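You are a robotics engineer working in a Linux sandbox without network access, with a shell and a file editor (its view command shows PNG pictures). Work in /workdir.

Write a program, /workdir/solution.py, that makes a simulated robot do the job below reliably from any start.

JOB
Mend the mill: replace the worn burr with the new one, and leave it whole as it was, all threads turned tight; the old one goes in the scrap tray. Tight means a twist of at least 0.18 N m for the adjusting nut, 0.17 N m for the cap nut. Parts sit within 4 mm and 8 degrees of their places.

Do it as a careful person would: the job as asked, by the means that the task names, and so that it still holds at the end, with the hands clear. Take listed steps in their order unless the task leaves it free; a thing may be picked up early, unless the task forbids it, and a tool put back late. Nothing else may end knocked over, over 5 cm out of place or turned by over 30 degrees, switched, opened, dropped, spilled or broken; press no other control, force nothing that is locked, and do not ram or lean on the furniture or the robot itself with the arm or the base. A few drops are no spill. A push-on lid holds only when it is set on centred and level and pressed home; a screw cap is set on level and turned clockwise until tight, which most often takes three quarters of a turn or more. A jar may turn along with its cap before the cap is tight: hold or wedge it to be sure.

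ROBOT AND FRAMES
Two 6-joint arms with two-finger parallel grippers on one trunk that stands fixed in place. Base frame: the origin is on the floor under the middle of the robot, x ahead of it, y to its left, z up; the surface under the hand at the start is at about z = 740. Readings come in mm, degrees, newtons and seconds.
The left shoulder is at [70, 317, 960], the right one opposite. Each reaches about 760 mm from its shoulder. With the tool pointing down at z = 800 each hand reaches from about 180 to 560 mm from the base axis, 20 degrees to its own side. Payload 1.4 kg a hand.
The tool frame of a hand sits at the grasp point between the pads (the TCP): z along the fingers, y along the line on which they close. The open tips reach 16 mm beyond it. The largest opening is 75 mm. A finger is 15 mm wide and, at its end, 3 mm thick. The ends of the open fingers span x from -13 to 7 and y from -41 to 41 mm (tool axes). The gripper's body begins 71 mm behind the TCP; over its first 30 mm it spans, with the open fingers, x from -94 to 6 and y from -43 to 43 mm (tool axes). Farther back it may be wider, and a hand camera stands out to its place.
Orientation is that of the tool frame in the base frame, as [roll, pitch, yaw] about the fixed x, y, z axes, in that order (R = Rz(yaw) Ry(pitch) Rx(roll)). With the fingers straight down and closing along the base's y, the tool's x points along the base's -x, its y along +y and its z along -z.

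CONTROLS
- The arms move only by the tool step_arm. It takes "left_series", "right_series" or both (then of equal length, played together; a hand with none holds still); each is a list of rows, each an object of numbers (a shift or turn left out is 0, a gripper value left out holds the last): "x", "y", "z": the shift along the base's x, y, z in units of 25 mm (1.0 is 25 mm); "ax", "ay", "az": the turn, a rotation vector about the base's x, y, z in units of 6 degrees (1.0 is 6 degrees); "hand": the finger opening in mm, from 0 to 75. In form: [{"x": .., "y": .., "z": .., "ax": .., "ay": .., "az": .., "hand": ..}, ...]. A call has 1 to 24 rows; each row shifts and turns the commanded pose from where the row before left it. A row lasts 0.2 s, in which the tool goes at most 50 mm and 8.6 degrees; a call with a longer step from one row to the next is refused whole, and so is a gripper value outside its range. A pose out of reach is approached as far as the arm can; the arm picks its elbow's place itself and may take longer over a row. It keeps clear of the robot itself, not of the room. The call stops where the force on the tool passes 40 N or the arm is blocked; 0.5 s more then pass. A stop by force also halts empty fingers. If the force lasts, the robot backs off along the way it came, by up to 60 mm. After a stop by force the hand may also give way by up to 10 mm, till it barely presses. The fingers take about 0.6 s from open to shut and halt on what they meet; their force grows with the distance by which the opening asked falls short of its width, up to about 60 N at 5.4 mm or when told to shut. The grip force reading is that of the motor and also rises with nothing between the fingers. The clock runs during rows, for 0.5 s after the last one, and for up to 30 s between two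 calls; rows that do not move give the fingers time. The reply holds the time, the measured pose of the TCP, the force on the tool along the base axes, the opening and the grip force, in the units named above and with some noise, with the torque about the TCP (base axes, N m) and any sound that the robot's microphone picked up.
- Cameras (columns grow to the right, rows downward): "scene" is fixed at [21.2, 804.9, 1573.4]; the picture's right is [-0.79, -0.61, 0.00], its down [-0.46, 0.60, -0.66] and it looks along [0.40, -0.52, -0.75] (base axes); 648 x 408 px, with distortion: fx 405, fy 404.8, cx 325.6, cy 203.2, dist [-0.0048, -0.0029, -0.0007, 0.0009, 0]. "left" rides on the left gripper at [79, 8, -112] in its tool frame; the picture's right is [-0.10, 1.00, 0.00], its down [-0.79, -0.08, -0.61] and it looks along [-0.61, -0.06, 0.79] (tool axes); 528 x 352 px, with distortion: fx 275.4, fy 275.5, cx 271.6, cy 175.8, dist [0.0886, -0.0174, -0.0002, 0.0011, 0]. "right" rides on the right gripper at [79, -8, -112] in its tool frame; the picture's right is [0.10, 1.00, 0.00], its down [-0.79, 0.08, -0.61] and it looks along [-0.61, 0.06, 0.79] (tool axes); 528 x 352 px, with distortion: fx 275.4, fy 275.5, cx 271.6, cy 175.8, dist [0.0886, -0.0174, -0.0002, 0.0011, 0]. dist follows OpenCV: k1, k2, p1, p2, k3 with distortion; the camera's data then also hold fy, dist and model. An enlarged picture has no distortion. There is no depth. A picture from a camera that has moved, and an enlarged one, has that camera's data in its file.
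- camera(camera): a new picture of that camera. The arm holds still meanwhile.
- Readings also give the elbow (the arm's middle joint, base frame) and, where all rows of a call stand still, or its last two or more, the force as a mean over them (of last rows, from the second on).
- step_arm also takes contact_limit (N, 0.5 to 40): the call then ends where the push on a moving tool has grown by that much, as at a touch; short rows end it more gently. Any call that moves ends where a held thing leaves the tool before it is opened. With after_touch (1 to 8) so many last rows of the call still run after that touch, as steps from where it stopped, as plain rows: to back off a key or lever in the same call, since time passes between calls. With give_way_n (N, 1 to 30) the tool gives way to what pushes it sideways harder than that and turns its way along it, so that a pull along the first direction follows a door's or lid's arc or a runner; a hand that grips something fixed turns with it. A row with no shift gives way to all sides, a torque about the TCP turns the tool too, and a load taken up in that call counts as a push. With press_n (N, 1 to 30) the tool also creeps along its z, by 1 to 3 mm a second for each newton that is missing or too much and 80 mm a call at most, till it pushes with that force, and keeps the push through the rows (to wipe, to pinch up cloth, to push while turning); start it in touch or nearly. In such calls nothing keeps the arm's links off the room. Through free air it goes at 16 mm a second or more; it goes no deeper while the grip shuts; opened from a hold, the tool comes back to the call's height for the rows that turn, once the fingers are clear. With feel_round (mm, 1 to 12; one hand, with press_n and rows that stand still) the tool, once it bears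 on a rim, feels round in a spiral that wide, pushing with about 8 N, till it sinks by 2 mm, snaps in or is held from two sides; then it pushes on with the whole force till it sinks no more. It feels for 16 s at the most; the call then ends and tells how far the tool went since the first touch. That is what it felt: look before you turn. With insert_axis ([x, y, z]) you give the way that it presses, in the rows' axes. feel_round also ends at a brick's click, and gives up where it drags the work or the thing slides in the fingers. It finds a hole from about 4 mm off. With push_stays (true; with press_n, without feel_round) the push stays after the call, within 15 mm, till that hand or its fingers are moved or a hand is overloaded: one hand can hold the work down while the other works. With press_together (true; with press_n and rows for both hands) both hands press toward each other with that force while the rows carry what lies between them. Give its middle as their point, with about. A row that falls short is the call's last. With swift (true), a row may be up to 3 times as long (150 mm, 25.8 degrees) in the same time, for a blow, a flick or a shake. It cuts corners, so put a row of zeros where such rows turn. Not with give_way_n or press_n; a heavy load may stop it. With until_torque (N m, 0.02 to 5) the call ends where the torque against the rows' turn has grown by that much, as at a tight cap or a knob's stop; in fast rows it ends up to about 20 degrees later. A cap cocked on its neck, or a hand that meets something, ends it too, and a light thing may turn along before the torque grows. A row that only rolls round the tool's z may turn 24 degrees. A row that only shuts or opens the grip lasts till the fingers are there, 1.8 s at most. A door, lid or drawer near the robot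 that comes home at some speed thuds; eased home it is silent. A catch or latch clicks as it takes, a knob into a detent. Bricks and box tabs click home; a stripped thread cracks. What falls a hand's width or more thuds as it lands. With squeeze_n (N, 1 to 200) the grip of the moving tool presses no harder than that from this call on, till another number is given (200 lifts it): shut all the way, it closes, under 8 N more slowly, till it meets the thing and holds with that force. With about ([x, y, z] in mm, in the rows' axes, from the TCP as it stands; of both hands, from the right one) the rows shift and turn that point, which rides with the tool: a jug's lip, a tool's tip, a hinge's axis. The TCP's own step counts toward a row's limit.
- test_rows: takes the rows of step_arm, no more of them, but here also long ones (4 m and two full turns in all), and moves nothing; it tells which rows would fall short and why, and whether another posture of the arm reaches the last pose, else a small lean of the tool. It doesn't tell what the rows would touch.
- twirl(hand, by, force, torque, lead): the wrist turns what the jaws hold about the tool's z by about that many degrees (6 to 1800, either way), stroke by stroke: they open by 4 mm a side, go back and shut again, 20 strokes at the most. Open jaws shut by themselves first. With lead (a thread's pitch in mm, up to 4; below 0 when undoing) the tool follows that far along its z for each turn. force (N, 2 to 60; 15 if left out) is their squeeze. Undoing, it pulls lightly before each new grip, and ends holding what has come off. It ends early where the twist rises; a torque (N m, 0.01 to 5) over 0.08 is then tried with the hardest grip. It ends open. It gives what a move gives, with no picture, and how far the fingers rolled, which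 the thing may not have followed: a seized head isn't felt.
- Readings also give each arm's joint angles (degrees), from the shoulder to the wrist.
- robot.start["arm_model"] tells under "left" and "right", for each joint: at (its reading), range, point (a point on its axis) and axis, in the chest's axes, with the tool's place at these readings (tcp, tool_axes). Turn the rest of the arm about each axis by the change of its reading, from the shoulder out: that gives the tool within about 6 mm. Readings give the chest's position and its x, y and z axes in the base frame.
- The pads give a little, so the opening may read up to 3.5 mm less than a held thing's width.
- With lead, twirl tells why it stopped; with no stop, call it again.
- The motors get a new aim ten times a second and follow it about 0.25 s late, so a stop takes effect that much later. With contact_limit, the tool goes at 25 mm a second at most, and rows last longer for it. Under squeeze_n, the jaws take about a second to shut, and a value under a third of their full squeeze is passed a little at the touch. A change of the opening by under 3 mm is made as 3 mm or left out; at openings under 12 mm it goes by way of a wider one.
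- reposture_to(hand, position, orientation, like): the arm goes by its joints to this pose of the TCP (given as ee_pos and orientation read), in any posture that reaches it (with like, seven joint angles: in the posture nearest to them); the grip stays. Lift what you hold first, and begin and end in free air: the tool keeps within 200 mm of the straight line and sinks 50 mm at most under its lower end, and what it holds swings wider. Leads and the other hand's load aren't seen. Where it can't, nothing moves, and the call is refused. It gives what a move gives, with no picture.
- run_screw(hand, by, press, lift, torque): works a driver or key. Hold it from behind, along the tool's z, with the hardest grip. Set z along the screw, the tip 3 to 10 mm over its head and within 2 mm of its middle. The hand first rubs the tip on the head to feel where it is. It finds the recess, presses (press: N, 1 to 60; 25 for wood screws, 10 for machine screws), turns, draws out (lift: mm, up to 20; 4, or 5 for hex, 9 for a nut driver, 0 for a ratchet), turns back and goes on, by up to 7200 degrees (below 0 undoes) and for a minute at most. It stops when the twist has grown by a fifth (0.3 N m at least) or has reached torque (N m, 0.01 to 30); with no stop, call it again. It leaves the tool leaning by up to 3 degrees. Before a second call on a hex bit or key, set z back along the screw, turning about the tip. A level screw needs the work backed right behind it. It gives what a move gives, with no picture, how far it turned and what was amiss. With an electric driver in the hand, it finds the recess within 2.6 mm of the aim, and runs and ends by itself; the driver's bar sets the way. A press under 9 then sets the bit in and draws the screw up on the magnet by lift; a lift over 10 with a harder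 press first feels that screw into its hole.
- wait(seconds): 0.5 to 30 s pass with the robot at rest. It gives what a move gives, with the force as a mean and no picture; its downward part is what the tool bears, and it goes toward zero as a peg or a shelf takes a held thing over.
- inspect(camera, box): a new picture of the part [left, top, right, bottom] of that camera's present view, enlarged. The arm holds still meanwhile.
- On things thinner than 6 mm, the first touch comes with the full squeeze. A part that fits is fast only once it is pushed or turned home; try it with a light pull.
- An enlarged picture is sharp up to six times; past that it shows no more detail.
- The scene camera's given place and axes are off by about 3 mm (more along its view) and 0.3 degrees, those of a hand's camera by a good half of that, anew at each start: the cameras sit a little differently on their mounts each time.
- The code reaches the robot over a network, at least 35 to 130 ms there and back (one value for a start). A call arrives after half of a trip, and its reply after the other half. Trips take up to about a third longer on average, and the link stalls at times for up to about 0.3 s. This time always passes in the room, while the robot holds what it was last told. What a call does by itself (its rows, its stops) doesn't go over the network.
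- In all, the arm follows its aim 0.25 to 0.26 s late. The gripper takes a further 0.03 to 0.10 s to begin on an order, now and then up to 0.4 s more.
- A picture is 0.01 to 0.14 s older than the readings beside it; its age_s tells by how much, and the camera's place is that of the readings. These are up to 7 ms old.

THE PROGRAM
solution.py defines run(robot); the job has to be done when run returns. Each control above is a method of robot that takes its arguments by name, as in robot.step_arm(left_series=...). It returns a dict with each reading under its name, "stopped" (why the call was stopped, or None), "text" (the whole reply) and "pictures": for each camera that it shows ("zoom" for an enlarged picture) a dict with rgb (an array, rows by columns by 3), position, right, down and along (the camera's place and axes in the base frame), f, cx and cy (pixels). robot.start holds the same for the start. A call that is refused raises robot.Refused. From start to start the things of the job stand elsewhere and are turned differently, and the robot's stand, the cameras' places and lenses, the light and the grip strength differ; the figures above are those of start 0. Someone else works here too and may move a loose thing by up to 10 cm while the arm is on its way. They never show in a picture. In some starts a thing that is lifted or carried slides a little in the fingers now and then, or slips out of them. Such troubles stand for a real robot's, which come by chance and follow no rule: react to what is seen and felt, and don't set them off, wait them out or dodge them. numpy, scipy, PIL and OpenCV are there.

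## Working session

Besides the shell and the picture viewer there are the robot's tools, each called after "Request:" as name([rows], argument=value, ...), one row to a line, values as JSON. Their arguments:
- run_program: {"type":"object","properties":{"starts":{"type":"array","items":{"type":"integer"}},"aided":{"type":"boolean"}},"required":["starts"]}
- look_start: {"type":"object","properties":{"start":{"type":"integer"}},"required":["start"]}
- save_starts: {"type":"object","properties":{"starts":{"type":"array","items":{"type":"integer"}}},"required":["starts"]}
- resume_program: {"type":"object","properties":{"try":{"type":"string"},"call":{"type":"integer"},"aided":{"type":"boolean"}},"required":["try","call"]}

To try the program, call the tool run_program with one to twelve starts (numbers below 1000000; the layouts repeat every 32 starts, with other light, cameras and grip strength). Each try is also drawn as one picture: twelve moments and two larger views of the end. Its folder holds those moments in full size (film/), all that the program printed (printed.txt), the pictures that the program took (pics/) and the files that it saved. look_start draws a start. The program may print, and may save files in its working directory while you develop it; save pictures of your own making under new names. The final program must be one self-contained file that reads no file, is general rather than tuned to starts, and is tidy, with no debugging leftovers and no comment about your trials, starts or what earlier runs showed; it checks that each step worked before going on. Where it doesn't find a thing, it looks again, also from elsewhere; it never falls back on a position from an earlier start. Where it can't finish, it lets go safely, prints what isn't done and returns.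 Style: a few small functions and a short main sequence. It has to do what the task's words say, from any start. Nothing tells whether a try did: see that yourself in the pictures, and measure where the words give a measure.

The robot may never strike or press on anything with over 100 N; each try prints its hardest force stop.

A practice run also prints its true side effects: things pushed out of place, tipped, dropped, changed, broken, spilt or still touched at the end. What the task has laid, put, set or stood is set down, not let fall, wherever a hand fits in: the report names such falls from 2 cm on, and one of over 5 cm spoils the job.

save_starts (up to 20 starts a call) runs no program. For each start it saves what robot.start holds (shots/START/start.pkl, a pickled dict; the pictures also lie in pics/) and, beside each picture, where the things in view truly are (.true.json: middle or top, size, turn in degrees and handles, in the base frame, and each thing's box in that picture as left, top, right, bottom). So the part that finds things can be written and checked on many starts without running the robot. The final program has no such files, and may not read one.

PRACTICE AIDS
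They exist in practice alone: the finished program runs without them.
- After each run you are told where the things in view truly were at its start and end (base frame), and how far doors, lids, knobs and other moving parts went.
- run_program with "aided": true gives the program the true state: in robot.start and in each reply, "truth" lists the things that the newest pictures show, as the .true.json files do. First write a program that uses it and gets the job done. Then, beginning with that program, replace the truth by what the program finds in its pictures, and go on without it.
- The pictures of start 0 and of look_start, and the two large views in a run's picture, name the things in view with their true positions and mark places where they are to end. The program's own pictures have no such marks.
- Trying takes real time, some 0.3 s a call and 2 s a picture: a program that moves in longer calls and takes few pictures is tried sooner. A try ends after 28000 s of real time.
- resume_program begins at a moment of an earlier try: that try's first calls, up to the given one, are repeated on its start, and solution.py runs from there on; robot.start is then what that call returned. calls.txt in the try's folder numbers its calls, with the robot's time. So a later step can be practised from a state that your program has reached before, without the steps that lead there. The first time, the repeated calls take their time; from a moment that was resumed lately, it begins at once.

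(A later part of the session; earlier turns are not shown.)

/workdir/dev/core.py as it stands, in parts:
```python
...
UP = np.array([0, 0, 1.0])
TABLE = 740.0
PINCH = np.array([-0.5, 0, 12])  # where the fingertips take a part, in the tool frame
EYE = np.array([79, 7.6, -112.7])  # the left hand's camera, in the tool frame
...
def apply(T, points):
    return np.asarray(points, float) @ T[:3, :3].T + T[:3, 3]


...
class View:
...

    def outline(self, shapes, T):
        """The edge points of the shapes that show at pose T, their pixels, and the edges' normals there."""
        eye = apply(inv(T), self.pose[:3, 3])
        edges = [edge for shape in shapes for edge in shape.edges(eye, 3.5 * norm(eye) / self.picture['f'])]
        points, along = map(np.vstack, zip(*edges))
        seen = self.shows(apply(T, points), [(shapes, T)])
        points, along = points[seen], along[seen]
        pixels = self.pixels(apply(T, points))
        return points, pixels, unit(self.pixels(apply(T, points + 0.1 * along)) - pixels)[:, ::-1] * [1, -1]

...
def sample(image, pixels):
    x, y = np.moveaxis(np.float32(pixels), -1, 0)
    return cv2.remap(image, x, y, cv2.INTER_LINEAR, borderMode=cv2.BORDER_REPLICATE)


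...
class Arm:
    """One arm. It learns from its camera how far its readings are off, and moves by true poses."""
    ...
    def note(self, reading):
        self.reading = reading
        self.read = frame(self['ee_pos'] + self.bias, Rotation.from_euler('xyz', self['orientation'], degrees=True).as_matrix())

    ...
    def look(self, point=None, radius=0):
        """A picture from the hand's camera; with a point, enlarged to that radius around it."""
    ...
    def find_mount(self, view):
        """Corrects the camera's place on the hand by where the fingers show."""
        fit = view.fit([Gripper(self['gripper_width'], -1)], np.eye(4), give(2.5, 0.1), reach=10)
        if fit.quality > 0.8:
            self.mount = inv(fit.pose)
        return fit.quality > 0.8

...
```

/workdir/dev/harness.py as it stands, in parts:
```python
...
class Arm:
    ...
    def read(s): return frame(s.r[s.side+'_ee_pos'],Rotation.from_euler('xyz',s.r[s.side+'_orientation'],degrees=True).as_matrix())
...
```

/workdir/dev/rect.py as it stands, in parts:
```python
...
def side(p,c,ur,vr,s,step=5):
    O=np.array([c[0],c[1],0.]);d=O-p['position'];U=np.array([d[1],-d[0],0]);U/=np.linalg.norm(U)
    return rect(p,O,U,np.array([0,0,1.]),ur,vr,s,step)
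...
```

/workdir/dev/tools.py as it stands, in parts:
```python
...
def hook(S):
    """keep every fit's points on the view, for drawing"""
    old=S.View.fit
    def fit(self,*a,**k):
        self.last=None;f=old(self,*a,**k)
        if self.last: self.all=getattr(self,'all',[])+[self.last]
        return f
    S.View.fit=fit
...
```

Request:
run_program(starts=[12,13,15,16,17,18,19,20,22,24,26,27], aided=true)

```text
start 12: the program ran to its end; ended at 42 s after 30 calls; force stops 0; side effects: none; picture: runs/025_start12/film.png
truly, at the start (base frame, mm): coffee mill middle [487.0, 140.0, 822.0], turned -169.0 degrees; grounds drawer middle [484.0, 156.0, 772.0], turned -169.0 degrees; burr middle [620.0, 86.0, 753.0], turned -86.0 degrees; copper hopper cover middle [487.0, 140.0, 865.0], turned -169.0 degrees; crank handle middle [443.0, 132.0, 901.0], turned -169.0 degrees; cap nut middle [487.0, 140.0, 903.0], turned -169.0 degrees; scrap top [590.0, -110.0, 744.0], turned -90.0 degrees; scrap tray middle [590.0, -110.0, 751.0], turned -90.0 degrees; leaflet middle [838.0, 229.0, 873.0], turned -77.0 degrees
truly, at the end (base frame, mm): coffee mill middle [487.0, 140.0, 822.0], turned -169.0 degrees; grounds drawer middle [484.0, 156.0, 772.0], turned -169.0 degrees; burr middle [620.0, 86.0, 753.0], turned -86.0 degrees; copper hopper cover middle [487.0, 140.0, 865.0], turned -169.0 degrees; crank handle middle [443.0, 132.0, 901.0], turned -169.0 degrees; cap nut middle [487.0, 140.0, 903.0], turned -169.0 degrees; scrap top [590.0, -110.0, 744.0], turned -90.0 degrees
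friction -4.1 -2.4 -2.4 -0.04 0.0

start 13: the program ran to its end; ended at 41 s after 30 calls; force stops 0; side effects: none; picture: runs/025_start13/film.png
truly, at the start (base frame, mm): coffee mill middle [490.0, 133.0, 822.0], turned -91.0 degrees; grounds drawer middle [474.0, 134.0, 772.0], turned -91.0 degrees; burr middle [324.0, -46.0, 753.0], turned -56.0 degrees; copper hopper cover middle [490.0, 133.0, 865.0], turned -91.0 degrees; crank handle middle [489.0, 89.0, 901.0], turned -91.0 degrees; cap nut middle [490.0, 133.0, 903.0], turned -91.0 degrees; scrap top [490.0, -260.0, 744.0], turned -90.0 degrees; scrap tray middle [490.0, -260.0, 751.0], turned -90.0 degrees; leaflet middle [695.0, -87.0, 873.0], turned -89.0 degrees
truly, at the end (base frame, mm): coffee mill middle [490.0, 133.0, 822.0], turned -91.0 degrees; grounds drawer middle [474.0, 134.0, 772.0], turned -91.0 degrees; burr middle [324.0, -46.0, 753.0], turned -56.0 degrees; copper hopper cover middle [490.0, 133.0, 865.0], turned -91.0 degrees; crank handle middle [489.0, 89.0, 901.0], turned -91.0 degrees; cap nut middle [490.0, 133.0, 903.0], turned -91.0 degrees; scrap top [490.0, -260.0, 744.0], turned -90.0 degrees; scrap tray middle [490.0, -260.0, 751.0], turned -90.0 degrees
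friction -4.1 -5.3 -3.7 -0.05 -0.03

start 15: the program ran to its end; ended at 41 s after 30 calls; force stops 0; side effects: none; picture: runs/025_start15/film.png
truly, at the start (base frame, mm): coffee mill middle [349.0, 124.0, 822.0], turned -91.0 degrees; grounds drawer middle [333.0, 125.0, 772.0], turned -91.0 degrees; burr middle [525.0, -97.0, 753.0], turned 147.0 degrees; copper hopper cover middle [349.0, 124.0, 865.0], turned -91.0 degrees; crank handle middle [348.0, 80.0, 901.0], turned -91.0 degrees; cap nut middle [349.0, 124.0, 903.0], turned -91.0 degrees; scrap top [272.0, -134.0, 744.0], turned 83.0 degrees; scrap tray middle [272.0, -134.0, 751.0], turned 83.0 degrees; leaflet middle [703.0, 73.0, 873.0], turned -88.0 degrees
truly, at the end (base frame, mm): coffee mill middle [349.0, 124.0, 822.0], turned -91.0 degrees; grounds drawer middle [333.0, 125.0, 772.0], turned -91.0 degrees; burr middle [525.0, -97.0, 753.0], turned 147.0 degrees; copper hopper cover middle [349.0, 124.0, 865.0], turned -91.0 degrees; crank handle middle [348.0, 80.0, 901.0], turned -91.0 degrees; cap nut middle [349.0, 124.0, 903.0], turned -91.0 degrees; scrap top [272.0, -134.0, 744.0], turned 83.0 degrees; scrap tray middle [272.0, -134.0, 751.0], turned 83.0 degrees
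friction -2.4 -4.0 -3.4000000000000004 -0.01 -0.01

start 16: the program ran to its end; ended at 44 s after 30 calls; force stops 0; side effects: none; picture: runs/025_start16/film.png
truly, at the start (base frame, mm): coffee mill middle [399.0, 109.0, 822.0], turned -148.0 degrees; grounds drawer middle [390.0, 123.0, 772.0], turned -148.0 degrees; burr middle [221.0, 36.0, 753.0], turned -25.0 degrees; copper hopper cover middle [399.0, 109.0, 865.0], turned -148.0 degrees; crank handle middle [361.0, 86.0, 901.0], turned -148.0 degrees; cap nut middle [399.0, 109.0, 903.0], turned -148.0 degrees; scrap top [440.0, -110.0, 744.0], turned -90.0 degrees; scrap tray middle [440.0, -110.0, 751.0], turned -90.0 degrees; leaflet middle [694.0, 295.0, 873.0], turned -96.0 degrees
truly, at the end (base frame, mm): coffee mill middle [399.0, 109.0, 822.0], turned -148.0 degrees; grounds drawer middle [390.0, 123.0, 772.0], turned -148.0 degrees; burr middle [221.0, 36.0, 753.0], turned -25.0 degrees; copper hopper cover middle [399.0, 109.0, 865.0], turned -148.0 degrees; crank handle middle [361.0, 86.0, 901.0], turned -148.0 degrees; cap nut middle [399.0, 109.0, 903.0], turned -148.0 degrees; scrap top [440.0, -110.0, 744.0], turned -90.0 degrees
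friction -2.5 -3.0 -3.1 -0.08 0.0

start 17: the program ran to its end; ended at 41 s after 30 calls; force stops 0; side effects: none; picture: runs/025_start17/film.png
truly, at the start (base frame, mm): coffee mill middle [532.0, 166.0, 822.0], turned -106.0 degrees; grounds drawer middle [517.0, 171.0, 772.0], turned -106.0 degrees; burr middle [448.0, -80.0, 753.0], turned 49.0 degrees; copper hopper cover middle [532.0, 166.0, 865.0], turned -106.0 degrees; crank handle middle [520.0, 123.0, 901.0], turned -107.0 degrees; cap nut middle [532.0, 166.0, 903.0], turned -106.0 degrees; scrap top [614.0, -93.0, 744.0], turned 169.0 degrees; scrap tray middle [614.0, -93.0, 751.0], turned 169.0 degrees
truly, at the end (base frame, mm): coffee mill middle [532.0, 166.0, 822.0], turned -106.0 degrees; grounds drawer middle [517.0, 171.0, 772.0], turned -106.0 degrees; burr middle [448.0, -80.0, 753.0], turned 49.0 degrees; copper hopper cover middle [532.0, 166.0, 865.0], turned -106.0 degrees; crank handle middle [520.0, 123.0, 901.0], turned -107.0 degrees; cap nut middle [532.0, 166.0, 903.0], turned -106.0 degrees; scrap top [614.0, -93.0, 744.0], turned 169.0 degrees
friction -3.0 -4.7 -3.0 -0.03 -0.01

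start 18: the program ran to its end; ended at 43 s after 30 calls; force stops 0; side effects: none; picture: runs/025_start18/film.png
truly, at the start (base frame, mm): coffee mill middle [359.0, 217.0, 822.0], turned -105.0 degrees; grounds drawer middle [344.0, 221.0, 772.0], turned -105.0 degrees; burr middle [524.0, 118.0, 753.0], turned 64.0 degrees; copper hopper cover middle [359.0, 217.0, 865.0], turned -105.0 degrees; crank handle middle [348.0, 174.0, 901.0], turned -105.0 degrees; cap nut middle [359.0, 217.0, 903.0], turned -105.0 degrees; scrap top [494.0, 3.0, 744.0], turned 72.0 degrees; leaflet middle [687.0, 137.0, 873.0], turned -91.0 degrees; scrap tray middle [494.0, 3.0, 751.0], turned 72.0 degrees
truly, at the end (base frame, mm): coffee mill middle [359.0, 217.0, 822.0], turned -105.0 degrees; grounds drawer middle [344.0, 221.0, 772.0], turned -105.0 degrees; burr middle [524.0, 118.0, 753.0], turned 64.0 degrees; copper hopper cover middle [359.0, 217.0, 865.0], turned -105.0 degrees; crank handle middle [348.0, 174.0, 901.0], turned -105.0 degrees; cap nut middle [359.0, 217.0, 903.0], turned -105.0 degrees; scrap top [494.0, 3.0, 744.0], turned 72.0 degrees
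friction -2.5 -4.1 -2.4 -0.03 -0.01

start 19: the program ran to its end; ended at 41 s after 30 calls; force stops 0; side effects: none; picture: runs/025_start19/film.png
truly, at the start (base frame, mm): coffee mill middle [464.0, 142.0, 822.0], turned -62.0 degrees; grounds drawer middle [450.0, 134.0, 772.0], turned -62.0 degrees; burr middle [314.0, 214.0, 753.0], turned 62.0 degrees; copper hopper cover middle [464.0, 142.0, 865.0], turned -62.0 degrees; crank handle middle [485.0, 102.0, 901.0], turned -62.0 degrees; cap nut middle [464.0, 142.0, 903.0], turned -62.0 degrees; scrap top [382.0, -78.0, 744.0], turned 178.0 degrees; scrap tray middle [382.0, -78.0, 751.0], turned 178.0 degrees; leaflet middle [693.0, 108.0, 873.0], turned -88.0 degrees
truly, at the end (base frame, mm): coffee mill middle [464.0, 142.0, 822.0], turned -62.0 degrees; grounds drawer middle [450.0, 134.0, 772.0], turned -62.0 degrees; burr middle [314.0, 214.0, 753.0], turned 62.0 degrees; copper hopper cover middle [464.0, 142.0, 865.0], turned -62.0 degrees; crank handle middle [485.0, 102.0, 901.0], turned -62.0 degrees; cap nut middle [464.0, 142.0, 903.0], turned -62.0 degrees; scrap top [382.0, -78.0, 744.0], turned 178.0 degrees
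friction -4.7 -3.0 -2.0 -0.05 -0.009999999999999998

start 20: the program ran to its end; ended at 41 s after 30 calls; force stops 0; side effects: none; picture: runs/025_start20/film.png
truly, at the start (base frame, mm): coffee mill middle [394.0, -79.0, 822.0], turned -136.0 degrees; grounds drawer middle [383.0, -67.0, 772.0], turned -136.0 degrees; burr middle [467.0, -195.0, 753.0], turned -112.0 degrees; copper hopper cover middle [394.0, -79.0, 865.0], turned -136.0 degrees; crank handle middle [362.0, -110.0, 901.0], turned -136.0 degrees; cap nut middle [394.0, -79.0, 903.0], turned -136.0 degrees; scrap top [262.0, -303.0, 744.0], turned -63.0 degrees; scrap tray middle [262.0, -303.0, 751.0], turned -63.0 degrees; leaflet middle [644.0, -315.0, 873.0], turned -126.0 degrees
truly, at the end (base frame, mm): coffee mill middle [394.0, -79.0, 822.0], turned -136.0 degrees; grounds drawer middle [383.0, -67.0, 772.0], turned -136.0 degrees; burr middle [467.0, -195.0, 753.0], turned -112.0 degrees; copper hopper cover middle [394.0, -79.0, 865.0], turned -136.0 degrees; crank handle middle [362.0, -110.0, 901.0], turned -136.0 degrees; cap nut middle [394.0, -79.0, 903.0], turned -136.0 degrees; scrap top [262.0, -303.0, 744.0], turned -63.0 degrees; scrap tray middle [262.0, -303.0, 751.0], turned -63.0 degrees
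friction -3.3 -3.5999999999999996 -2.3 -0.06 0.0

start 22: the program ran to its end; ended at 41 s after 30 calls; force stops 0; side effects: none; picture: runs/025_start22/film.png
truly, at the start (base frame, mm): coffee mill middle [451.0, 75.0, 822.0], turned -52.0 degrees; burr middle [594.0, -1.0, 753.0], turned -152.0 degrees; copper hopper cover middle [451.0, 75.0, 865.0], turned -52.0 degrees; crank handle middle [478.0, 39.0, 901.0], turned -53.0 degrees; cap nut middle [451.0, 75.0, 903.0], turned -52.0 degrees; scrap top [494.0, -174.0, 744.0], turned 165.0 degrees; scrap tray middle [494.0, -174.0, 751.0], turned 165.0 degrees
truly, at the end (base frame, mm): coffee mill middle [451.0, 75.0, 822.0], turned -52.0 degrees; grounds drawer middle [438.0, 65.0, 772.0], turned -52.0 degrees; burr middle [594.0, -1.0, 753.0], turned -152.0 degrees; copper hopper cover middle [451.0, 75.0, 865.0], turned -52.0 degrees; crank handle middle [478.0, 39.0, 901.0], turned -53.0 degrees; cap nut middle [451.0, 75.0, 903.0], turned -52.0 degrees; scrap top [494.0, -174.0, 744.0], turned 165.0 degrees
friction -3.9000000000000004 -3.7 -2.8 -0.04 0.0

start 24: the program ran to its end; ended at 41 s after 30 calls; force stops 0; side effects: none; picture: runs/025_start24/film.png
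truly, at the start (base frame, mm): coffee mill middle [388.0, 48.0, 822.0], turned -76.0 degrees; grounds drawer middle [372.0, 44.0, 772.0], turned -76.0 degrees; burr middle [549.0, 52.0, 753.0], turned -146.0 degrees; copper hopper cover middle [388.0, 48.0, 865.0], turned -76.0 degrees; crank handle middle [399.0, 5.0, 901.0], turned -76.0 degrees; cap nut middle [388.0, 48.0, 903.0], turned -76.0 degrees; scrap top [460.0, -141.0, 744.0], turned 94.0 degrees; scrap tray middle [460.0, -141.0, 751.0], turned 94.0 degrees
truly, at the end (base frame, mm): coffee mill middle [388.0, 48.0, 822.0], turned -76.0 degrees; grounds drawer middle [372.0, 44.0, 772.0], turned -76.0 degrees; burr middle [549.0, 52.0, 753.0], turned -146.0 degrees; copper hopper cover middle [388.0, 48.0, 865.0], turned -76.0 degrees; crank handle middle [399.0, 5.0, 901.0], turned -76.0 degrees; cap nut middle [388.0, 48.0, 903.0], turned -76.0 degrees; scrap top [460.0, -141.0, 744.0], turned 94.0 degrees
friction -2.4000000000000004 -2.0 -2.3 -0.04 -0.019999999999999997

start 26: the program ran to its end; ended at 43 s after 30 calls; force stops 0; side effects: none; picture: runs/025_start26/film.png
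truly, at the start (base frame, mm): coffee mill middle [442.0, 185.0, 822.0], turned -140.0 degrees; grounds drawer middle [431.0, 198.0, 772.0], turned -140.0 degrees; burr middle [307.0, 191.0, 753.0], turned 143.0 degrees; copper hopper cover middle [442.0, 185.0, 865.0], turned -140.0 degrees; crank handle middle [407.0, 157.0, 901.0], turned -140.0 degrees; cap nut middle [442.0, 185.0, 903.0], turned -140.0 degrees; scrap top [440.0, -60.0, 744.0], turned -90.0 degrees; scrap tray middle [440.0, -60.0, 751.0], turned -90.0 degrees; leaflet middle [696.0, 326.0, 873.0], turned -102.0 degrees
truly, at the end (base frame, mm): coffee mill middle [442.0, 185.0, 822.0], turned -140.0 degrees; grounds drawer middle [431.0, 198.0, 772.0], turned -140.0 degrees; burr middle [307.0, 191.0, 753.0], turned 143.0 degrees; copper hopper cover middle [442.0, 185.0, 865.0], turned -140.0 degrees; crank handle middle [407.0, 157.0, 901.0], turned -140.0 degrees; cap nut middle [442.0, 185.0, 903.0], turned -140.0 degrees; scrap top [440.0, -60.0, 744.0], turned -90.0 degrees
friction -4.0 -3.8000000000000003 -1.8 -0.05 0.009999999999999998

start 27: the program ran to its end; ended at 42 s after 30 calls; force stops 0; side effects: none; picture: runs/025_start27/film.png
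truly, at the start (base frame, mm): coffee mill middle [508.0, 143.0, 822.0], turned -139.0 degrees; grounds drawer middle [497.0, 155.0, 772.0], turned -139.0 degrees; burr middle [654.0, 50.0, 753.0], turned -84.0 degrees; copper hopper cover middle [508.0, 143.0, 865.0], turned -139.0 degrees; crank handle middle [474.0, 114.0, 901.0], turned -139.0 degrees; cap nut middle [508.0, 143.0, 903.0], turned -139.0 degrees; scrap top [640.0, -160.0, 744.0], turned -90.0 degrees; scrap tray middle [640.0, -160.0, 751.0], turned -90.0 degrees
truly, at the end (base frame, mm): coffee mill middle [508.0, 143.0, 822.0], turned -139.0 degrees; grounds drawer middle [497.0, 155.0, 772.0], turned -139.0 degrees; burr middle [654.0, 50.0, 753.0], turned -84.0 degrees; copper hopper cover middle [508.0, 143.0, 865.0], turned -139.0 degrees; crank handle middle [474.0, 114.0, 901.0], turned -139.0 degrees; cap nut middle [508.0, 143.0, 903.0], turned -139.0 degrees; scrap top [640.0, -160.0, 744.0], turned -90.0 degrees
friction -4.1 -3.8 -3.3 -0.07 -0.010000000000000002
```

```bash
cd /workdir; cat > /tmp/sv.py <<'E'
import pickle,sys,glob,cv2,numpy as np
rows=[]
for s in sys.argv[1:]:
    d=pickle.load(open(glob.glob(f'/workdir/runs/02[45]_start{s}/survey.pkl')[0],'rb'))
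    a=[cv2.resize(v['pic']['rgb'][:,:,::-1],(396,264),interpolation=cv2.INTER_AREA) for v in d['views']]
    rows+=[np.hstack(a[:4]),np.hstack(a[4:])]
cv2.imwrite('/tmp/m.png',np.vstack(rows))
E
python3 /tmp/sv.py 3 9 16
```

```text
(no output)
```

View /tmp/m.png

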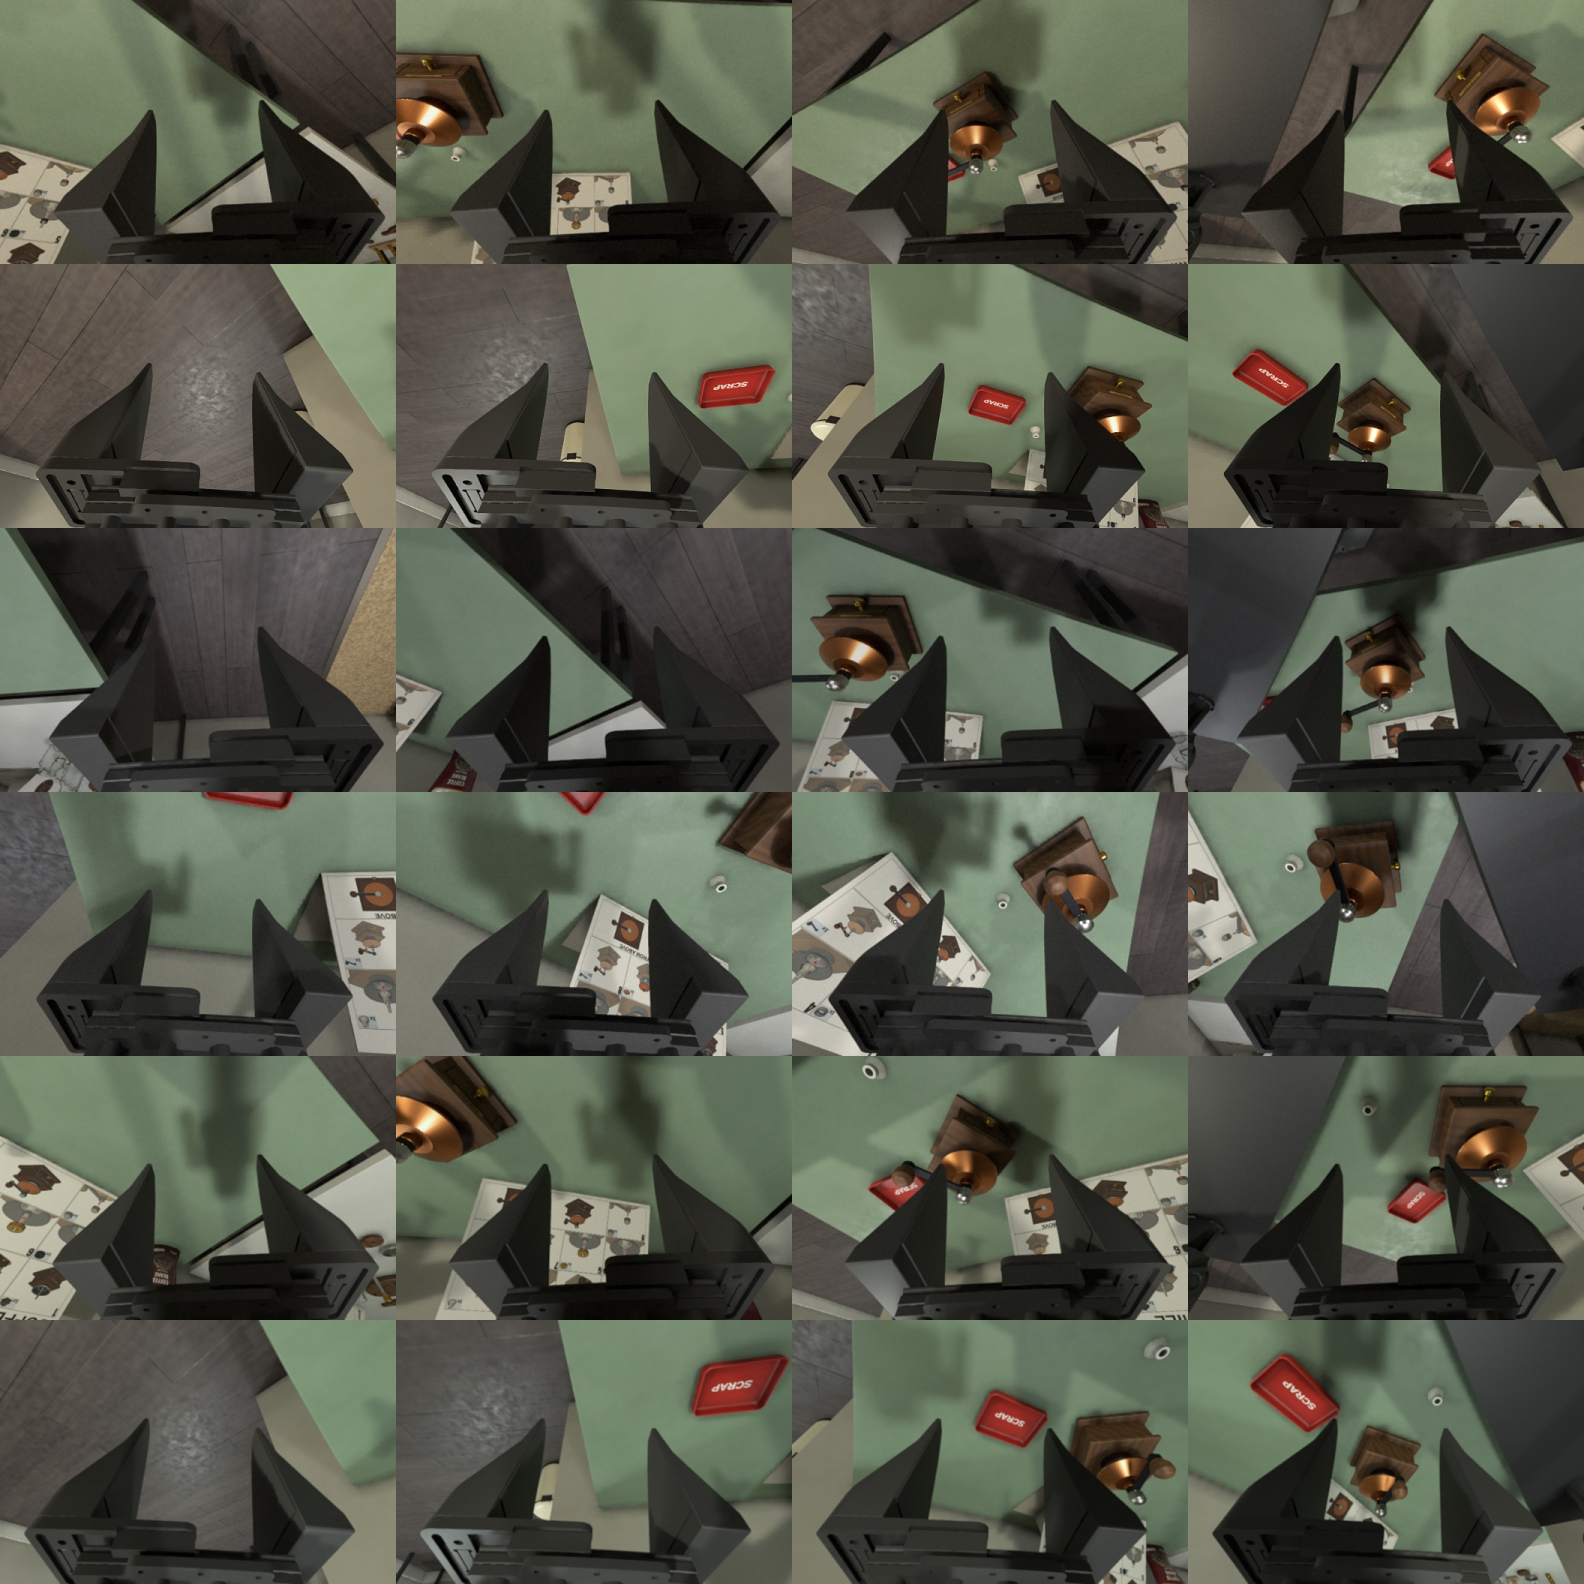

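```bash
cd /workdir; cat > /tmp/col.py <<'E'
import pickle,sys,glob,cv2,numpy as np
np.set_printoptions(precision=3,suppress=True,linewidth=200)
ims=[]
for f in sorted(glob.glob('/workdir/runs/02[45]_start*/survey.pkl'),key=lambda f:int(f.split('start')[1].split('/')[0])):
    d=pickle.load(open(f,'rb'));s=f.split('start')[1].split('/')[0];o=s
    for side in(0,4):
        a=np.vstack([cv2.GaussianBlur(v['pic']['rgb'].astype(np.float32),(0,0),.8).reshape(-1,3) for v in d['views'][side:side+4]])
        R,G,B=a.T;S=a.sum(1)+15;g=(G-R)/S;t=g>.025
        red=(R-G)/S>.3
        o+=f" | G-R {np.percentile(g[t],[3,50,97])} G-B {np.percentile(((G-B)/S)[t],[3,50,97])} lum {np.percentile(G[t],[3,50]).round()} grey {np.percentile(g[~t],50):.3f}"
    print(o)
    v=d['views'][2];a=cv2.GaussianBlur(v['pic']['rgb'].astype(np.float32),(0,0),.8);R,G,B=np.moveaxis(a,-1,0);S=a.sum(-1)+15
    g=(2*G-R-B)/S;ims.append(cv2.resize(cv2.applyColorMap(np.uint8(np.clip(g*800+64,0,255)),cv2.COLORMAP_TURBO),(330,220)))
cv2.imwrite('/tmp/m.png',np.vstack([np.hstack(ims[i:i+6]) for i in range(0,24,6)]))
E
python3 /tmp/col.py
```

```text
0 | G-R [0.033 0.04  0.048] G-B [0.039 0.048 0.068] lum [ 72. 151.] grey -0.009 | G-R [0.035 0.041 0.048] G-B [0.042 0.054 0.068] lum [ 94. 180.] grey -0.012
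1 | G-R [0.026 0.03  0.036] G-B [0.056 0.062 0.079] lum [ 96. 173.] grey -0.022 | G-R [0.025 0.028 0.032] G-B [0.061 0.066 0.081] lum [118. 166.] grey -0.026
2 | G-R [0.025 0.028 0.033] G-B [0.072 0.08  0.089] lum [ 98. 149.] grey -0.021 | G-R [0.033 0.04  0.046] G-B [0.052 0.062 0.072] lum [ 83. 149.] grey -0.016
3 | G-R [0.026 0.035 0.043] G-B [0.069 0.08  0.093] lum [ 77. 124.] grey -0.024 | G-R [0.034 0.04  0.046] G-B [0.066 0.076 0.085] lum [ 93. 139.] grey -0.019
4 | G-R [0.034 0.043 0.054] G-B [0.04  0.051 0.068] lum [ 86. 153.] grey -0.009 | G-R [0.026 0.066 0.076] G-B [-0.027  0.04   0.059] lum [ 28. 149.] grey 0.010
5 | G-R [0.031 0.054 0.062] G-B [0.036 0.046 0.06 ] lum [ 24. 123.] grey 0.002 | G-R [0.027 0.06  0.067] G-B [0.002 0.045 0.057] lum [ 23. 135.] grey 0.006
6 | G-R [0.033 0.041 0.046] G-B [0.059 0.068 0.084] lum [ 83. 185.] grey -0.007 | G-R [0.025 0.028 0.032] G-B [0.076 0.082 0.097] lum [103. 167.] grey -0.026
7 | G-R [0.026 0.033 0.038] G-B [0.064 0.074 0.084] lum [ 78. 118.] grey -0.023 | G-R [0.027 0.034 0.04 ] G-B [0.063 0.075 0.085] lum [ 75. 127.] grey -0.025
8 | G-R [0.026 0.062 0.07 ] G-B [0.005 0.049 0.067] lum [ 23. 138.] grey 0.015 | G-R [0.034 0.048 0.056] G-B [0.045 0.056 0.071] lum [ 56. 159.] grey -0.000
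9 | G-R [0.032 0.044 0.05 ] G-B [0.044 0.05  0.072] lum [ 37. 123.] grey -0.012 | G-R [0.034 0.046 0.052] G-B [0.041 0.055 0.071] lum [ 56. 136.] grey -0.002
10 | G-R [0.034 0.047 0.053] G-B [0.038 0.052 0.067] lum [ 54. 129.] grey -0.005 | G-R [0.025 0.03  0.035] G-B [0.048 0.063 0.073] lum [ 81. 115.] grey -0.031
11 | G-R [0.031 0.043 0.051] G-B [0.043 0.056 0.07 ] lum [ 61. 139.] grey -0.006 | G-R [0.037 0.046 0.053] G-B [0.045 0.054 0.064] lum [ 69. 145.] grey -0.006
12 | G-R [0.033 0.048 0.053] G-B [0.039 0.047 0.061] lum [ 45. 179.] grey -0.000 | G-R [0.034 0.051 0.057] G-B [0.036 0.045 0.056] lum [ 48. 159.] grey 0.001
13 | G-R [0.035 0.049 0.056] G-B [0.045 0.057 0.072] lum [ 52. 137.] grey -0.001 | G-R [0.027 0.035 0.042] G-B [0.056 0.066 0.08 ] lum [ 80. 137.] grey -0.023
15 | G-R [0.028 0.056 0.064] G-B [0.012 0.033 0.047] lum [ 23. 128.] grey 0.012 | G-R [0.032 0.039 0.044] G-B [0.037 0.044 0.053] lum [ 90. 139.] grey -0.010
16 | G-R [0.037 0.049 0.055] G-B [0.06  0.071 0.087] lum [ 58. 121.] grey -0.003 | G-R [0.034 0.056 0.061] G-B [0.057 0.071 0.078] lum [ 55. 122.] grey 0.001
17 | G-R [0.03  0.049 0.057] G-B [0.029 0.046 0.063] lum [ 32. 150.] grey -0.002 | G-R [0.03  0.056 0.062] G-B [0.03  0.042 0.056] lum [ 35. 165.] grey 0.007
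18 | G-R [0.026 0.031 0.038] G-B [0.047 0.054 0.071] lum [ 84. 173.] grey -0.016 | G-R [0.03  0.036 0.041] G-B [0.037 0.05  0.066] lum [ 95. 172.] grey -0.016
19 | G-R [0.029 0.06  0.067] G-B [0.026 0.045 0.06 ] lum [ 23. 113.] grey 0.011 | G-R [0.033 0.058 0.063] G-B [0.034 0.049 0.058] lum [ 34. 128.] grey 0.004
20 | G-R [0.026 0.03  0.035] G-B [0.058 0.067 0.074] lum [123. 180.] grey -0.036 | G-R [0.027 0.037 0.043] G-B [0.069 0.084 0.101] lum [ 82. 134.] grey -0.020
22 | G-R [0.036 0.047 0.055] G-B [0.04  0.051 0.065] lum [ 80. 156.] grey -0.006 | G-R [0.04  0.048 0.056] G-B [0.047 0.054 0.067] lum [ 79. 155.] grey -0.003
24 | G-R [0.03  0.043 0.051] G-B [0.055 0.068 0.081] lum [ 81. 136.] grey -0.011 | G-R [0.041 0.055 0.063] G-B [0.057 0.068 0.082] lum [ 49. 125.] grey 0.001
26 | G-R [0.035 0.046 0.054] G-B [0.045 0.056 0.073] lum [ 84. 159.] grey -0.001 | G-R [0.028 0.034 0.042] G-B [0.058 0.069 0.082] lum [101. 151.] grey -0.020
27 | G-R [0.026 0.03  0.035] G-B [0.054 0.06  0.076] lum [118. 176.] grey -0.023 | G-R [0.026 0.03  0.034] G-B [0.051 0.055 0.068] lum [124. 173.] grey -0.023
```

View /tmp/m.png

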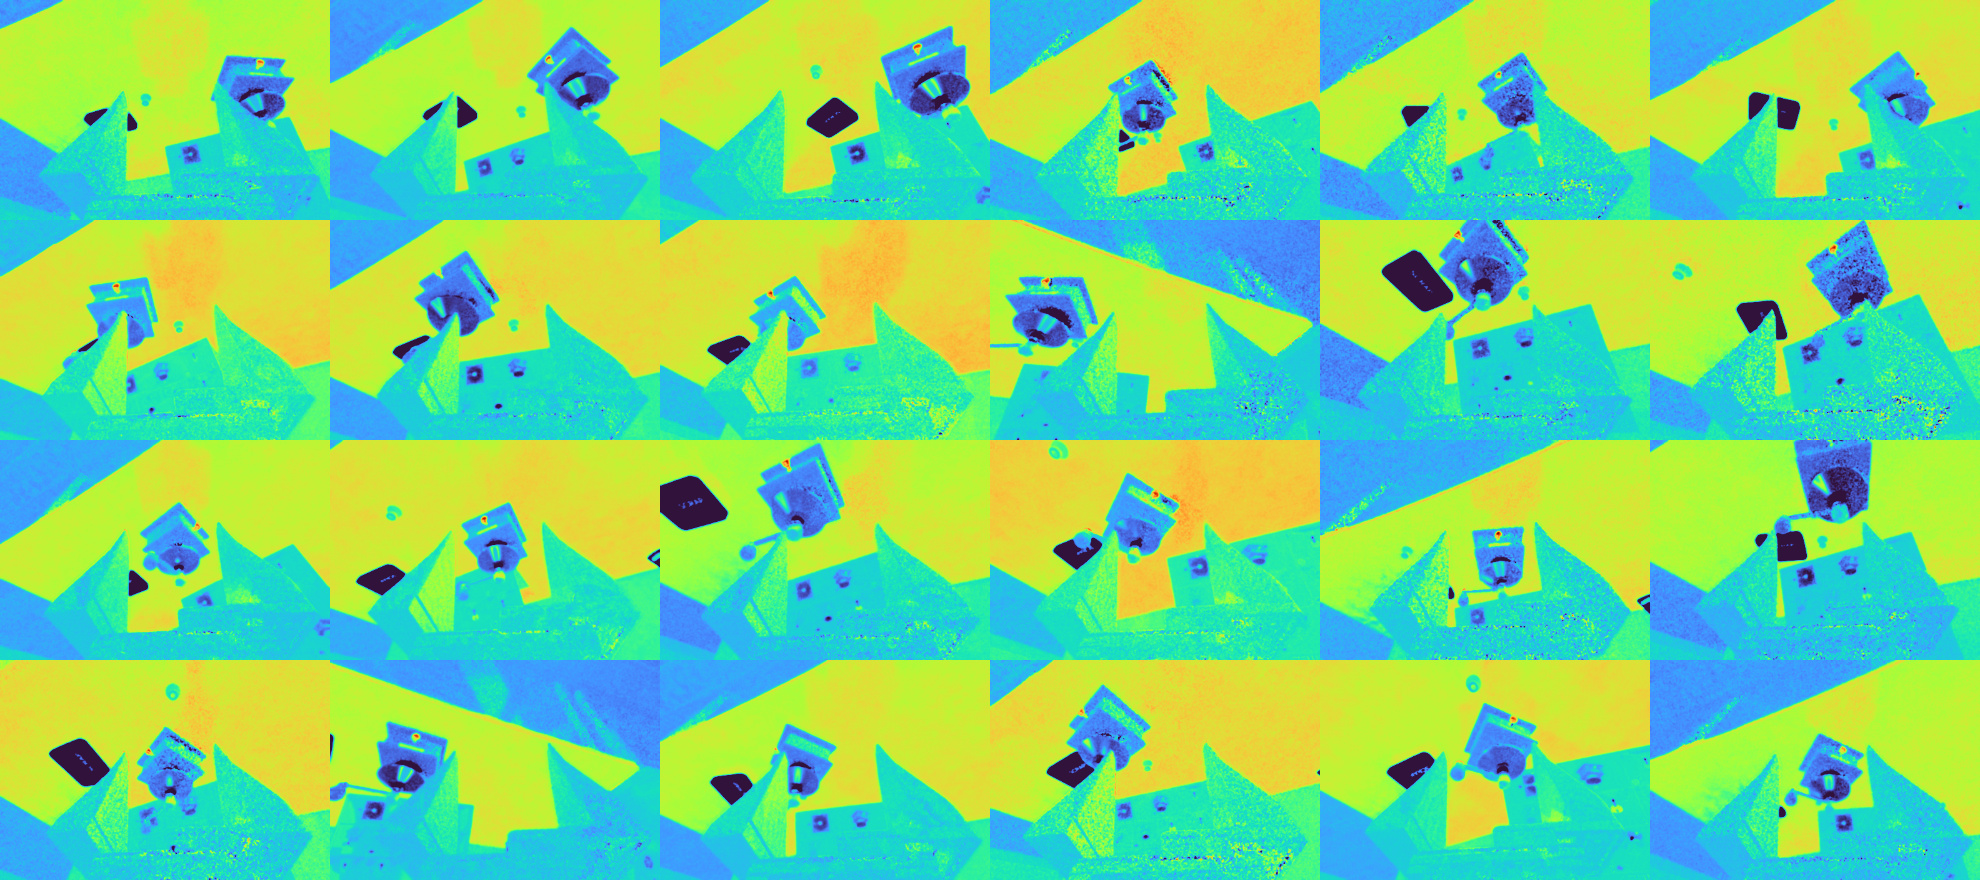

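```bash
cd /workdir; python3 - <<'E'
s=open('dev/core.py').read()
s=s.replace('''    def outline(self, shapes, T):''','''    def masks(self):
        """Where the picture shows the green table top, something else, the mill's brown and the tray's red."""
        red, green, blue = np.moveaxis(self.rgb / (self.rgb.sum(-1, keepdims=True) + 15), -1, 0)
        greenness = (2 * green - red - blue) * (green > red)
        bare = greenness > 0.72 * np.median(np.r_[0.1, greenness[greenness > 0.07]])
        return {'bare': bare, 'other': ~bare, 'brown': (red - green > 0.06) & (green > 0.22), 'red': red - green > 0.25}

    def blobs(self, colour, height, radius):
        """The places on the table that show a patch of that colour and size, the clearest first."""
        centres = GRID + height * UP
        pixels, depth = self.pixels(centres), apply(inv(self.pose), centres)[..., 2:]
        mask, size = np.float32(self.masks()[colour]), radius * self.picture['f'] / np.maximum(depth, 1)
        score = sum(weight * sample(mask, pixels + size * scale * np.array([np.cos(a), np.sin(a)])) / 12
                    for scale, weight in ((0.3, 0.4), (0.7, 0.6), (1.7, -1)) for a in np.radians(range(0, 360, 30)))
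        score = cv2.blur(score * ((pixels > 0) & (pixels < self.size)).all(-1), (3, 3))
        places = []
        while score.max() > 0.35 and len(places) < 6:
            places.append(GRID.reshape(-1, 3)[score.argmax()])
            score[norm(GRID - places[-1], axis=-1) < 3 * radius] = 0
        return places

    def outline(self, shapes, T):''')
s=s.replace('''PINCH = np''','''GRID = np.stack(np.meshgrid(np.arange(120, 800, 4), np.arange(-700, 760, 4), TABLE), -1)[:, :, 0]  # places on the table
PINCH = np''',1)
open('dev/core.py','w').write(s)
E
cat > dev/sv.py <<'E'
import sys;sys.path.insert(0,'/workdir/dev')
import core;from core import *;from tools import *;import lay,glob
hook(core)
FILES={int(f.split('start')[1].split('/')[0]):f for f in glob.glob('/workdir/runs/02[45]_start*/survey.pkl')}
class R:
    def __init__(s,d): s.start=d['start']
    def camera(s,camera): return {'pictures':{camera:s.pic}}
def views(n):
    d=pickle.load(open(FILES[n],'rb'));r=R(d);arms={s:Arm(r,s) for s in('left','right')}
    for A in arms.values(): A.find_mount(A.wide)
    for v in d['views']:
        A=arms[v['side']];A.note(v['reading']);r.pic=v['pic']
        yield A,v['b'],A.look(),d['truth']
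E
cat > /tmp/t.py <<'E'
import sys;sys.path.insert(0,'/workdir/dev')
from sv import *
for n in sorted(FILES):
    o={'coffee mill':'','burr':'','scrap':''}
    for A,b,v,T in views(n):
        for name,a in(('coffee mill',('brown',60,75)),('burr',('other',11,15)),('scrap',('red',15,48))):
            t=T[name];c=np.array((t.get('centre') or t['top'])[:2]);P=v.blobs(*a)
            o[name]+=' %s%d['%(A.side[0],b)+' '.join('%d'%norm(p[:2]-c) for p in P)+']' if P else ''
    print(n,*[f'{k[:4]}:{x}' for k,x in o.items()],sep='\n   ' if 0 else ' || ')
E
time python3 /tmp/t.py
```

```text
0 || coff: l45[76] l12[32] l-20[1 298] l-50[324] r-20[85] r-50[78] || burr: l45[445 313 665 394 221 704] l12[34 437 107 313 404 226] l-20[22 87 122 239 344 313] l-50[26 219 76 120 470 235] r12[337 171 179 299 182] r-20[45 325 197 700 172 98] r-50[32 263 217 175 263 159] || scra: l-50[55] r12[54] r-20[28] r-50[4]
1 || coff: l45[45] l12[25 413 264] l-20[25] l-50[313 87] r12[367] r-20[26 470] r-50[14 464 220] || burr: l45[372 615 653 234 202 239] l12[8 359 141 165 218 236] l-20[12 145 137 238 342 236] l-50[12 133 279 146 196 250] r12[415 254 284] r-20[607 407 305 220 238 378] r-50[31 174 236 234 310 267] || scra: l12[36] l-20[37] l-50[44] r12[49] r-20[30] r-50[30]
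2 || coff: l45[40 498] l12[41] l-20[22 328] l-50[308] r12[357] r-20[37] r-50[86] || burr: l45[388 580 182 289 423 352] l12[16 380 181 172 178 282] l-20[10 134 176 203 279 190] l-50[13 116 207 479 118 264] r12[411 264 199 349] r-20[18 144 415 717 415 657] r-50[25 423 187 349 167 108] || scra: l12[15] l-20[12] l-50[32] r12[72] r-20[71] r-50[27]
3 || coff: l45[391] l12[31 355] l-20[15 282] l-50[39] r-20[63 667] r-50[59] || burr: l45[513 763 532] l12[34 507 241 141 167 454] l-20[5 54 239 112 127 272] l-50[379 18 87 255 334 313] r12[311 134 173 211 66 39] r-20[40 210 308 318 173 138] r-50[201 302 174 292 131 259] || scra: l-50[42] r12[68] r-20[34] r-50[31]
4 || coff: l12[20 291] l-20[32] l-50[73 269] r-20[40] r-50[31 400] || burr: l45[501 736 723 259] l12[13 69 123 230 497 273] l-20[5 77 236 155 133 98] l-50[19 311 141 149 258 458] r45[543] r12[271 536 169 41 528 131] r-20[658 267 381 156 276 78] r-50[151 271 357 158 175 439] || scra: l-20[43] l-50[9] r12[41] r-20[17] r-50[13]
5 || coff: l45[31] l12[33] l-20[26 292] l-50[87] r-20[294 70] r-50[48] || burr: l45[402 657 258 272 266] l12[30 392 130 258 433 235] l-20[38 109 230 221 144 115] l-50[43 101 332 218 653 262] r12[377 220 112 213] r-20[448 378 295 194 76 637] r-50[85 323 194 71 196 187] || scra: l12[59] l-20[66] l-50[53] r12[54] r-20[52] r-50[77]
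6 || coff: l12[24 262] l-20[29] l-50[49] r12[299] r-20[38 305] r-50[29 298] || burr: l45[382 625 637] l12[19 405 92 102 123 78] l-20[15 101 245 104 179 166] l-50[30 475 369 274 249 414] r12[395 659 223 336 322 209] r-20[383 225 317 329 224 142] r-50[89 101 125 229 231 320] || scra: l-50[24] r12[27] r-20[10] r-50[33]
7 || coff: l12[35 302] l-20[20 347] l-50[25 283 295] r12[272] r-20[45 263] r-50[18] || burr: l45[368 245 605] l12[25 99 357 79 241 100] l-20[20 93 401 246 202 73] l-50[20 517 659 73 286 410] r12[409 245 352 359 669 240] r-20[404 177 188 369 195 158] r-50[109 179 368 32 177 245] || scra: l-50[62] r12[36] r-20[17] r-50[42]
8 || coff: l12[16] l-20[30 226] l-50[17 209] r12[243] r-20[20 224] r-50[15] || burr: l45[598 439 825 898 836] l12[319 326 406 201 629 153] l-20[338 187 51 101 155 193] l-50[28 61 266 219 226 169] r45[212 239 448] r12[25 86 85 195 136 219] r-20[13 314 250 191 83 690] r-50[7 332 305 299 348 90] || scra: l-20[40] l-50[42] r45[78] r12[17] r-20[8] r-50[26]
9 || coff: l-20[27] l-50[23] r45[341 355] r12[38 322] r-20[13 300] r-50[12 841] || burr: l45[677 658] l12[388 298] l-20[387 189 119 167 308 221] l-50[167 151 210 178 176 297] r45[399 588 296 261 584 400] r12[26 369 142 381 62 283] r-20[12 178 190 78 141 226] r-50[12 285 272 201 213 63] || scra: r12[67]
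10 || coff: l45[637] l12[4] l-20[27] l-50[33 243] r45[864] r-20[34 276] r-50[57] || burr: l45[302 527 141 544 225 502] l12[34 282 178 150 116 79] l-20[22 306 59 174 225 171] l-50[447 50 121 170 172 185] r12[473 367 281 279] r-20[464 378 38 85 243 208] r-50[256 335 397 584 49 216] || scra: l-20[39] l-50[32] r12[70] r-20[11] r-50[35]
11 || coff: l12[27 253] l-20[25 231] l-50[50] r-20[63] r-50[51] || burr: l45[642 428 812 709 535 630] l12[621 805 527 425 368 269] l-20[8 257 125 313 523 313] l-50[7 268 295 75 413 411] r12[334 430 205 547 294 484] r-20[11 319 451 323 635 182] r-50[5 684 231 229 472 334] || scra: l12[31] l-20[55] l-50[27] r12[33] r-20[47] r-50[27]
12 || coff: l12[21 205] l-20[21] l-50[47] r-20[68 309] r-50[50] || burr: l45[730 452 380 690 469] l12[150 486 148 352 148 461] l-20[85 191 192 149 90 110] l-50[82 188 419 251 165 179] r12[348 135 244 113 648] r-20[194 348 436 272 221 240] r-50[208 247 138 394 187 267] || scra: l12[91] l-20[67] l-50[38] r12[58] r-20[35] r-50[35]
13 || coff: l12[23] l-20[10 356] l-50[49 326] r-20[46] r-50[40 349] || burr: l45[626 591 726 723] l12[359 628 157 185 315 733] l-20[22 357 351 695 437 154] l-50[16 138 151 248 248 161] r45[508 313 364 417] r12[481 347 207 393 297 274] r-20[22 128 423 306 257 282] r-50[21 211 379 281 162 535] || scra: l-20[88] l-50[23] r45[36] r12[40] r-20[18] r-50[56]
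15 || coff: l12[13 283] l-20[8] l-50[19] r12[315] r-20[67 310] r-50[48 336] || burr: l45[625 834 867 440 393 880] l12[382 345 732 314 265 625] l-20[341 202 206 110 248 268] l-50[159 236 18 327 53 197] r12[25 155 85 409] r-20[31 461 125 151 193 90] r-50[24 396 370 111 274 188] || scra: l-20[34] l-50[26] r-20[35] r-50[22]
16 || coff: l45[724] l12[24] l-20[5] l-50[23 205] r-20[25] r-50[40] || burr: l45[685 554 885 440] l12[542 257 403 457 376 637] l-20[8 320 376 276 143 252] l-50[8 363 189 385 292 288] r12[430 499 199 326 266 268] r-20[8 440 508 426 230 334] r-50[5 111 442 135 258 324] || scra: l-20[38] l-50[23] r12[26] r-20[10] r-50[10]
17 || coff: l12[41 352] l-20[30 366] l-50[52] r12[297] r-20[77] r-50[10] || burr: l45[605] l12[188 300 240 593 338 259] l-20[40 342 256 276 286 255] l-50[52 365 284 92 444 277] r12[8 200 441 129 210 106] r-20[8 76 214 205 124 627] r-50[12 72 211 118 397 212] || scra: l-50[83] r12[36] r-20[3] r-50[7]
18 || coff: l12[59] l-20[67 279] l-50[22 270] r-20[51 296 633] r-50[15] || burr: l45[403 629 667 221 640 284] l12[24 387 127 219 139 76] l-20[16 126 131 178 230 157] l-50[4 386 176 173 80 463] r12[374 270 171 177 678] r-20[378 653 271 145 162 443] r-50[27 277 341 144 271 63] || scra: l12[38] l-20[34] l-50[53] r12[23] r-20[19] r-50[55]
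19 || coff: l12[6] l-20[20] l-50[42] r12[208] r-20[33 210] r-50[26] || burr: l45[354 506 311 464 430] l12[19 343 254 194 257 339] l-20[20 242 212 355 282 115] l-50[525 371 264 40 544 383] r12[517 345 430] r-20[26 512 79 536 150 338] r-50[292 98 74 289 26 334] || scra: l-20[40] l-50[63] r12[38] r-20[11] r-50[17]
20 || coff: l45[852] l12[580] l-20[58 562] l-50[43] r45[289] r12[7 293] r-20[50 291] r-50[55 695] || burr: l45[631] l12[453 224 294 657] l-20[456 208 230 225 165 208] l-50[227 215 119 218 202 269] r45[330 209 306 529] r12[23 309 204 223 97 208] r-20[29 98 201 190 239 89] r-50[31 171 91 191 188 188] || scra:
22 || coff: l12[55 270] l-20[19 243] l-50[11 252] r12[283] r-20[40] r-50[20] || burr: l45[533 353 788] l12[200 523 355 549 221 254] l-20[256 280 188 234 155 89] l-50[482 193 287 112 188 318] r12[10 519 179 519 251 252] r-20[2 235 158 182 253 575] r-50[273 231 235 188 439 258] || scra: l-20[62] l-50[47] r12[18] r-20[6] r-50[19]
24 || coff: l12[34 577] l-20[50] l-50[48] r-20[32] r-50[12 338] || burr: l45[467] l12[25 148 493 188 477 93] l-20[49 196 264 85 172 256] l-50[318 60 244 240 397 134] r45[578] r12[560 300 193 246 140 281] r-20[304 242 226 233 179 265] r-50[204 127 235 203 226 119] || scra: l-20[28] l-50[58] r12[26] r-20[6] r-50[11]
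26 || coff: l12[3] l-20[21] l-50[39 249] r-20[75 590] r-50[62] || burr: l45[517 377 182] l12[351 363 21 278 175 229] l-20[17 364 286 237 70 330] l-50[27 554 348 224 575 164] r12[498 381 344 320 503 492] r-20[33 491 386 263 45 226] r-50[27 78 54 361 155 230] || scra: l-20[76] l-50[44] r12[41] r-20[25] r-50[44]
27 || coff: l12[43] l-20[21] l-50[15 353] r12[222] r-20[99] r-50[40] || burr: l45[502 374] l12[52 117 232 131 219 494] l-20[380 211 99 111 231 344] l-50[480 362 200 433 186 134] r12[31 315 180 76 544 688] r-20[18 215 320 236 317 173] r-50[208 233 168 386 167 260] || scra: l-50[64] r12[23] r-20[14] r-50[25]
real	0m31.824s
user	0m25.856s
sys	0m0.394s
```

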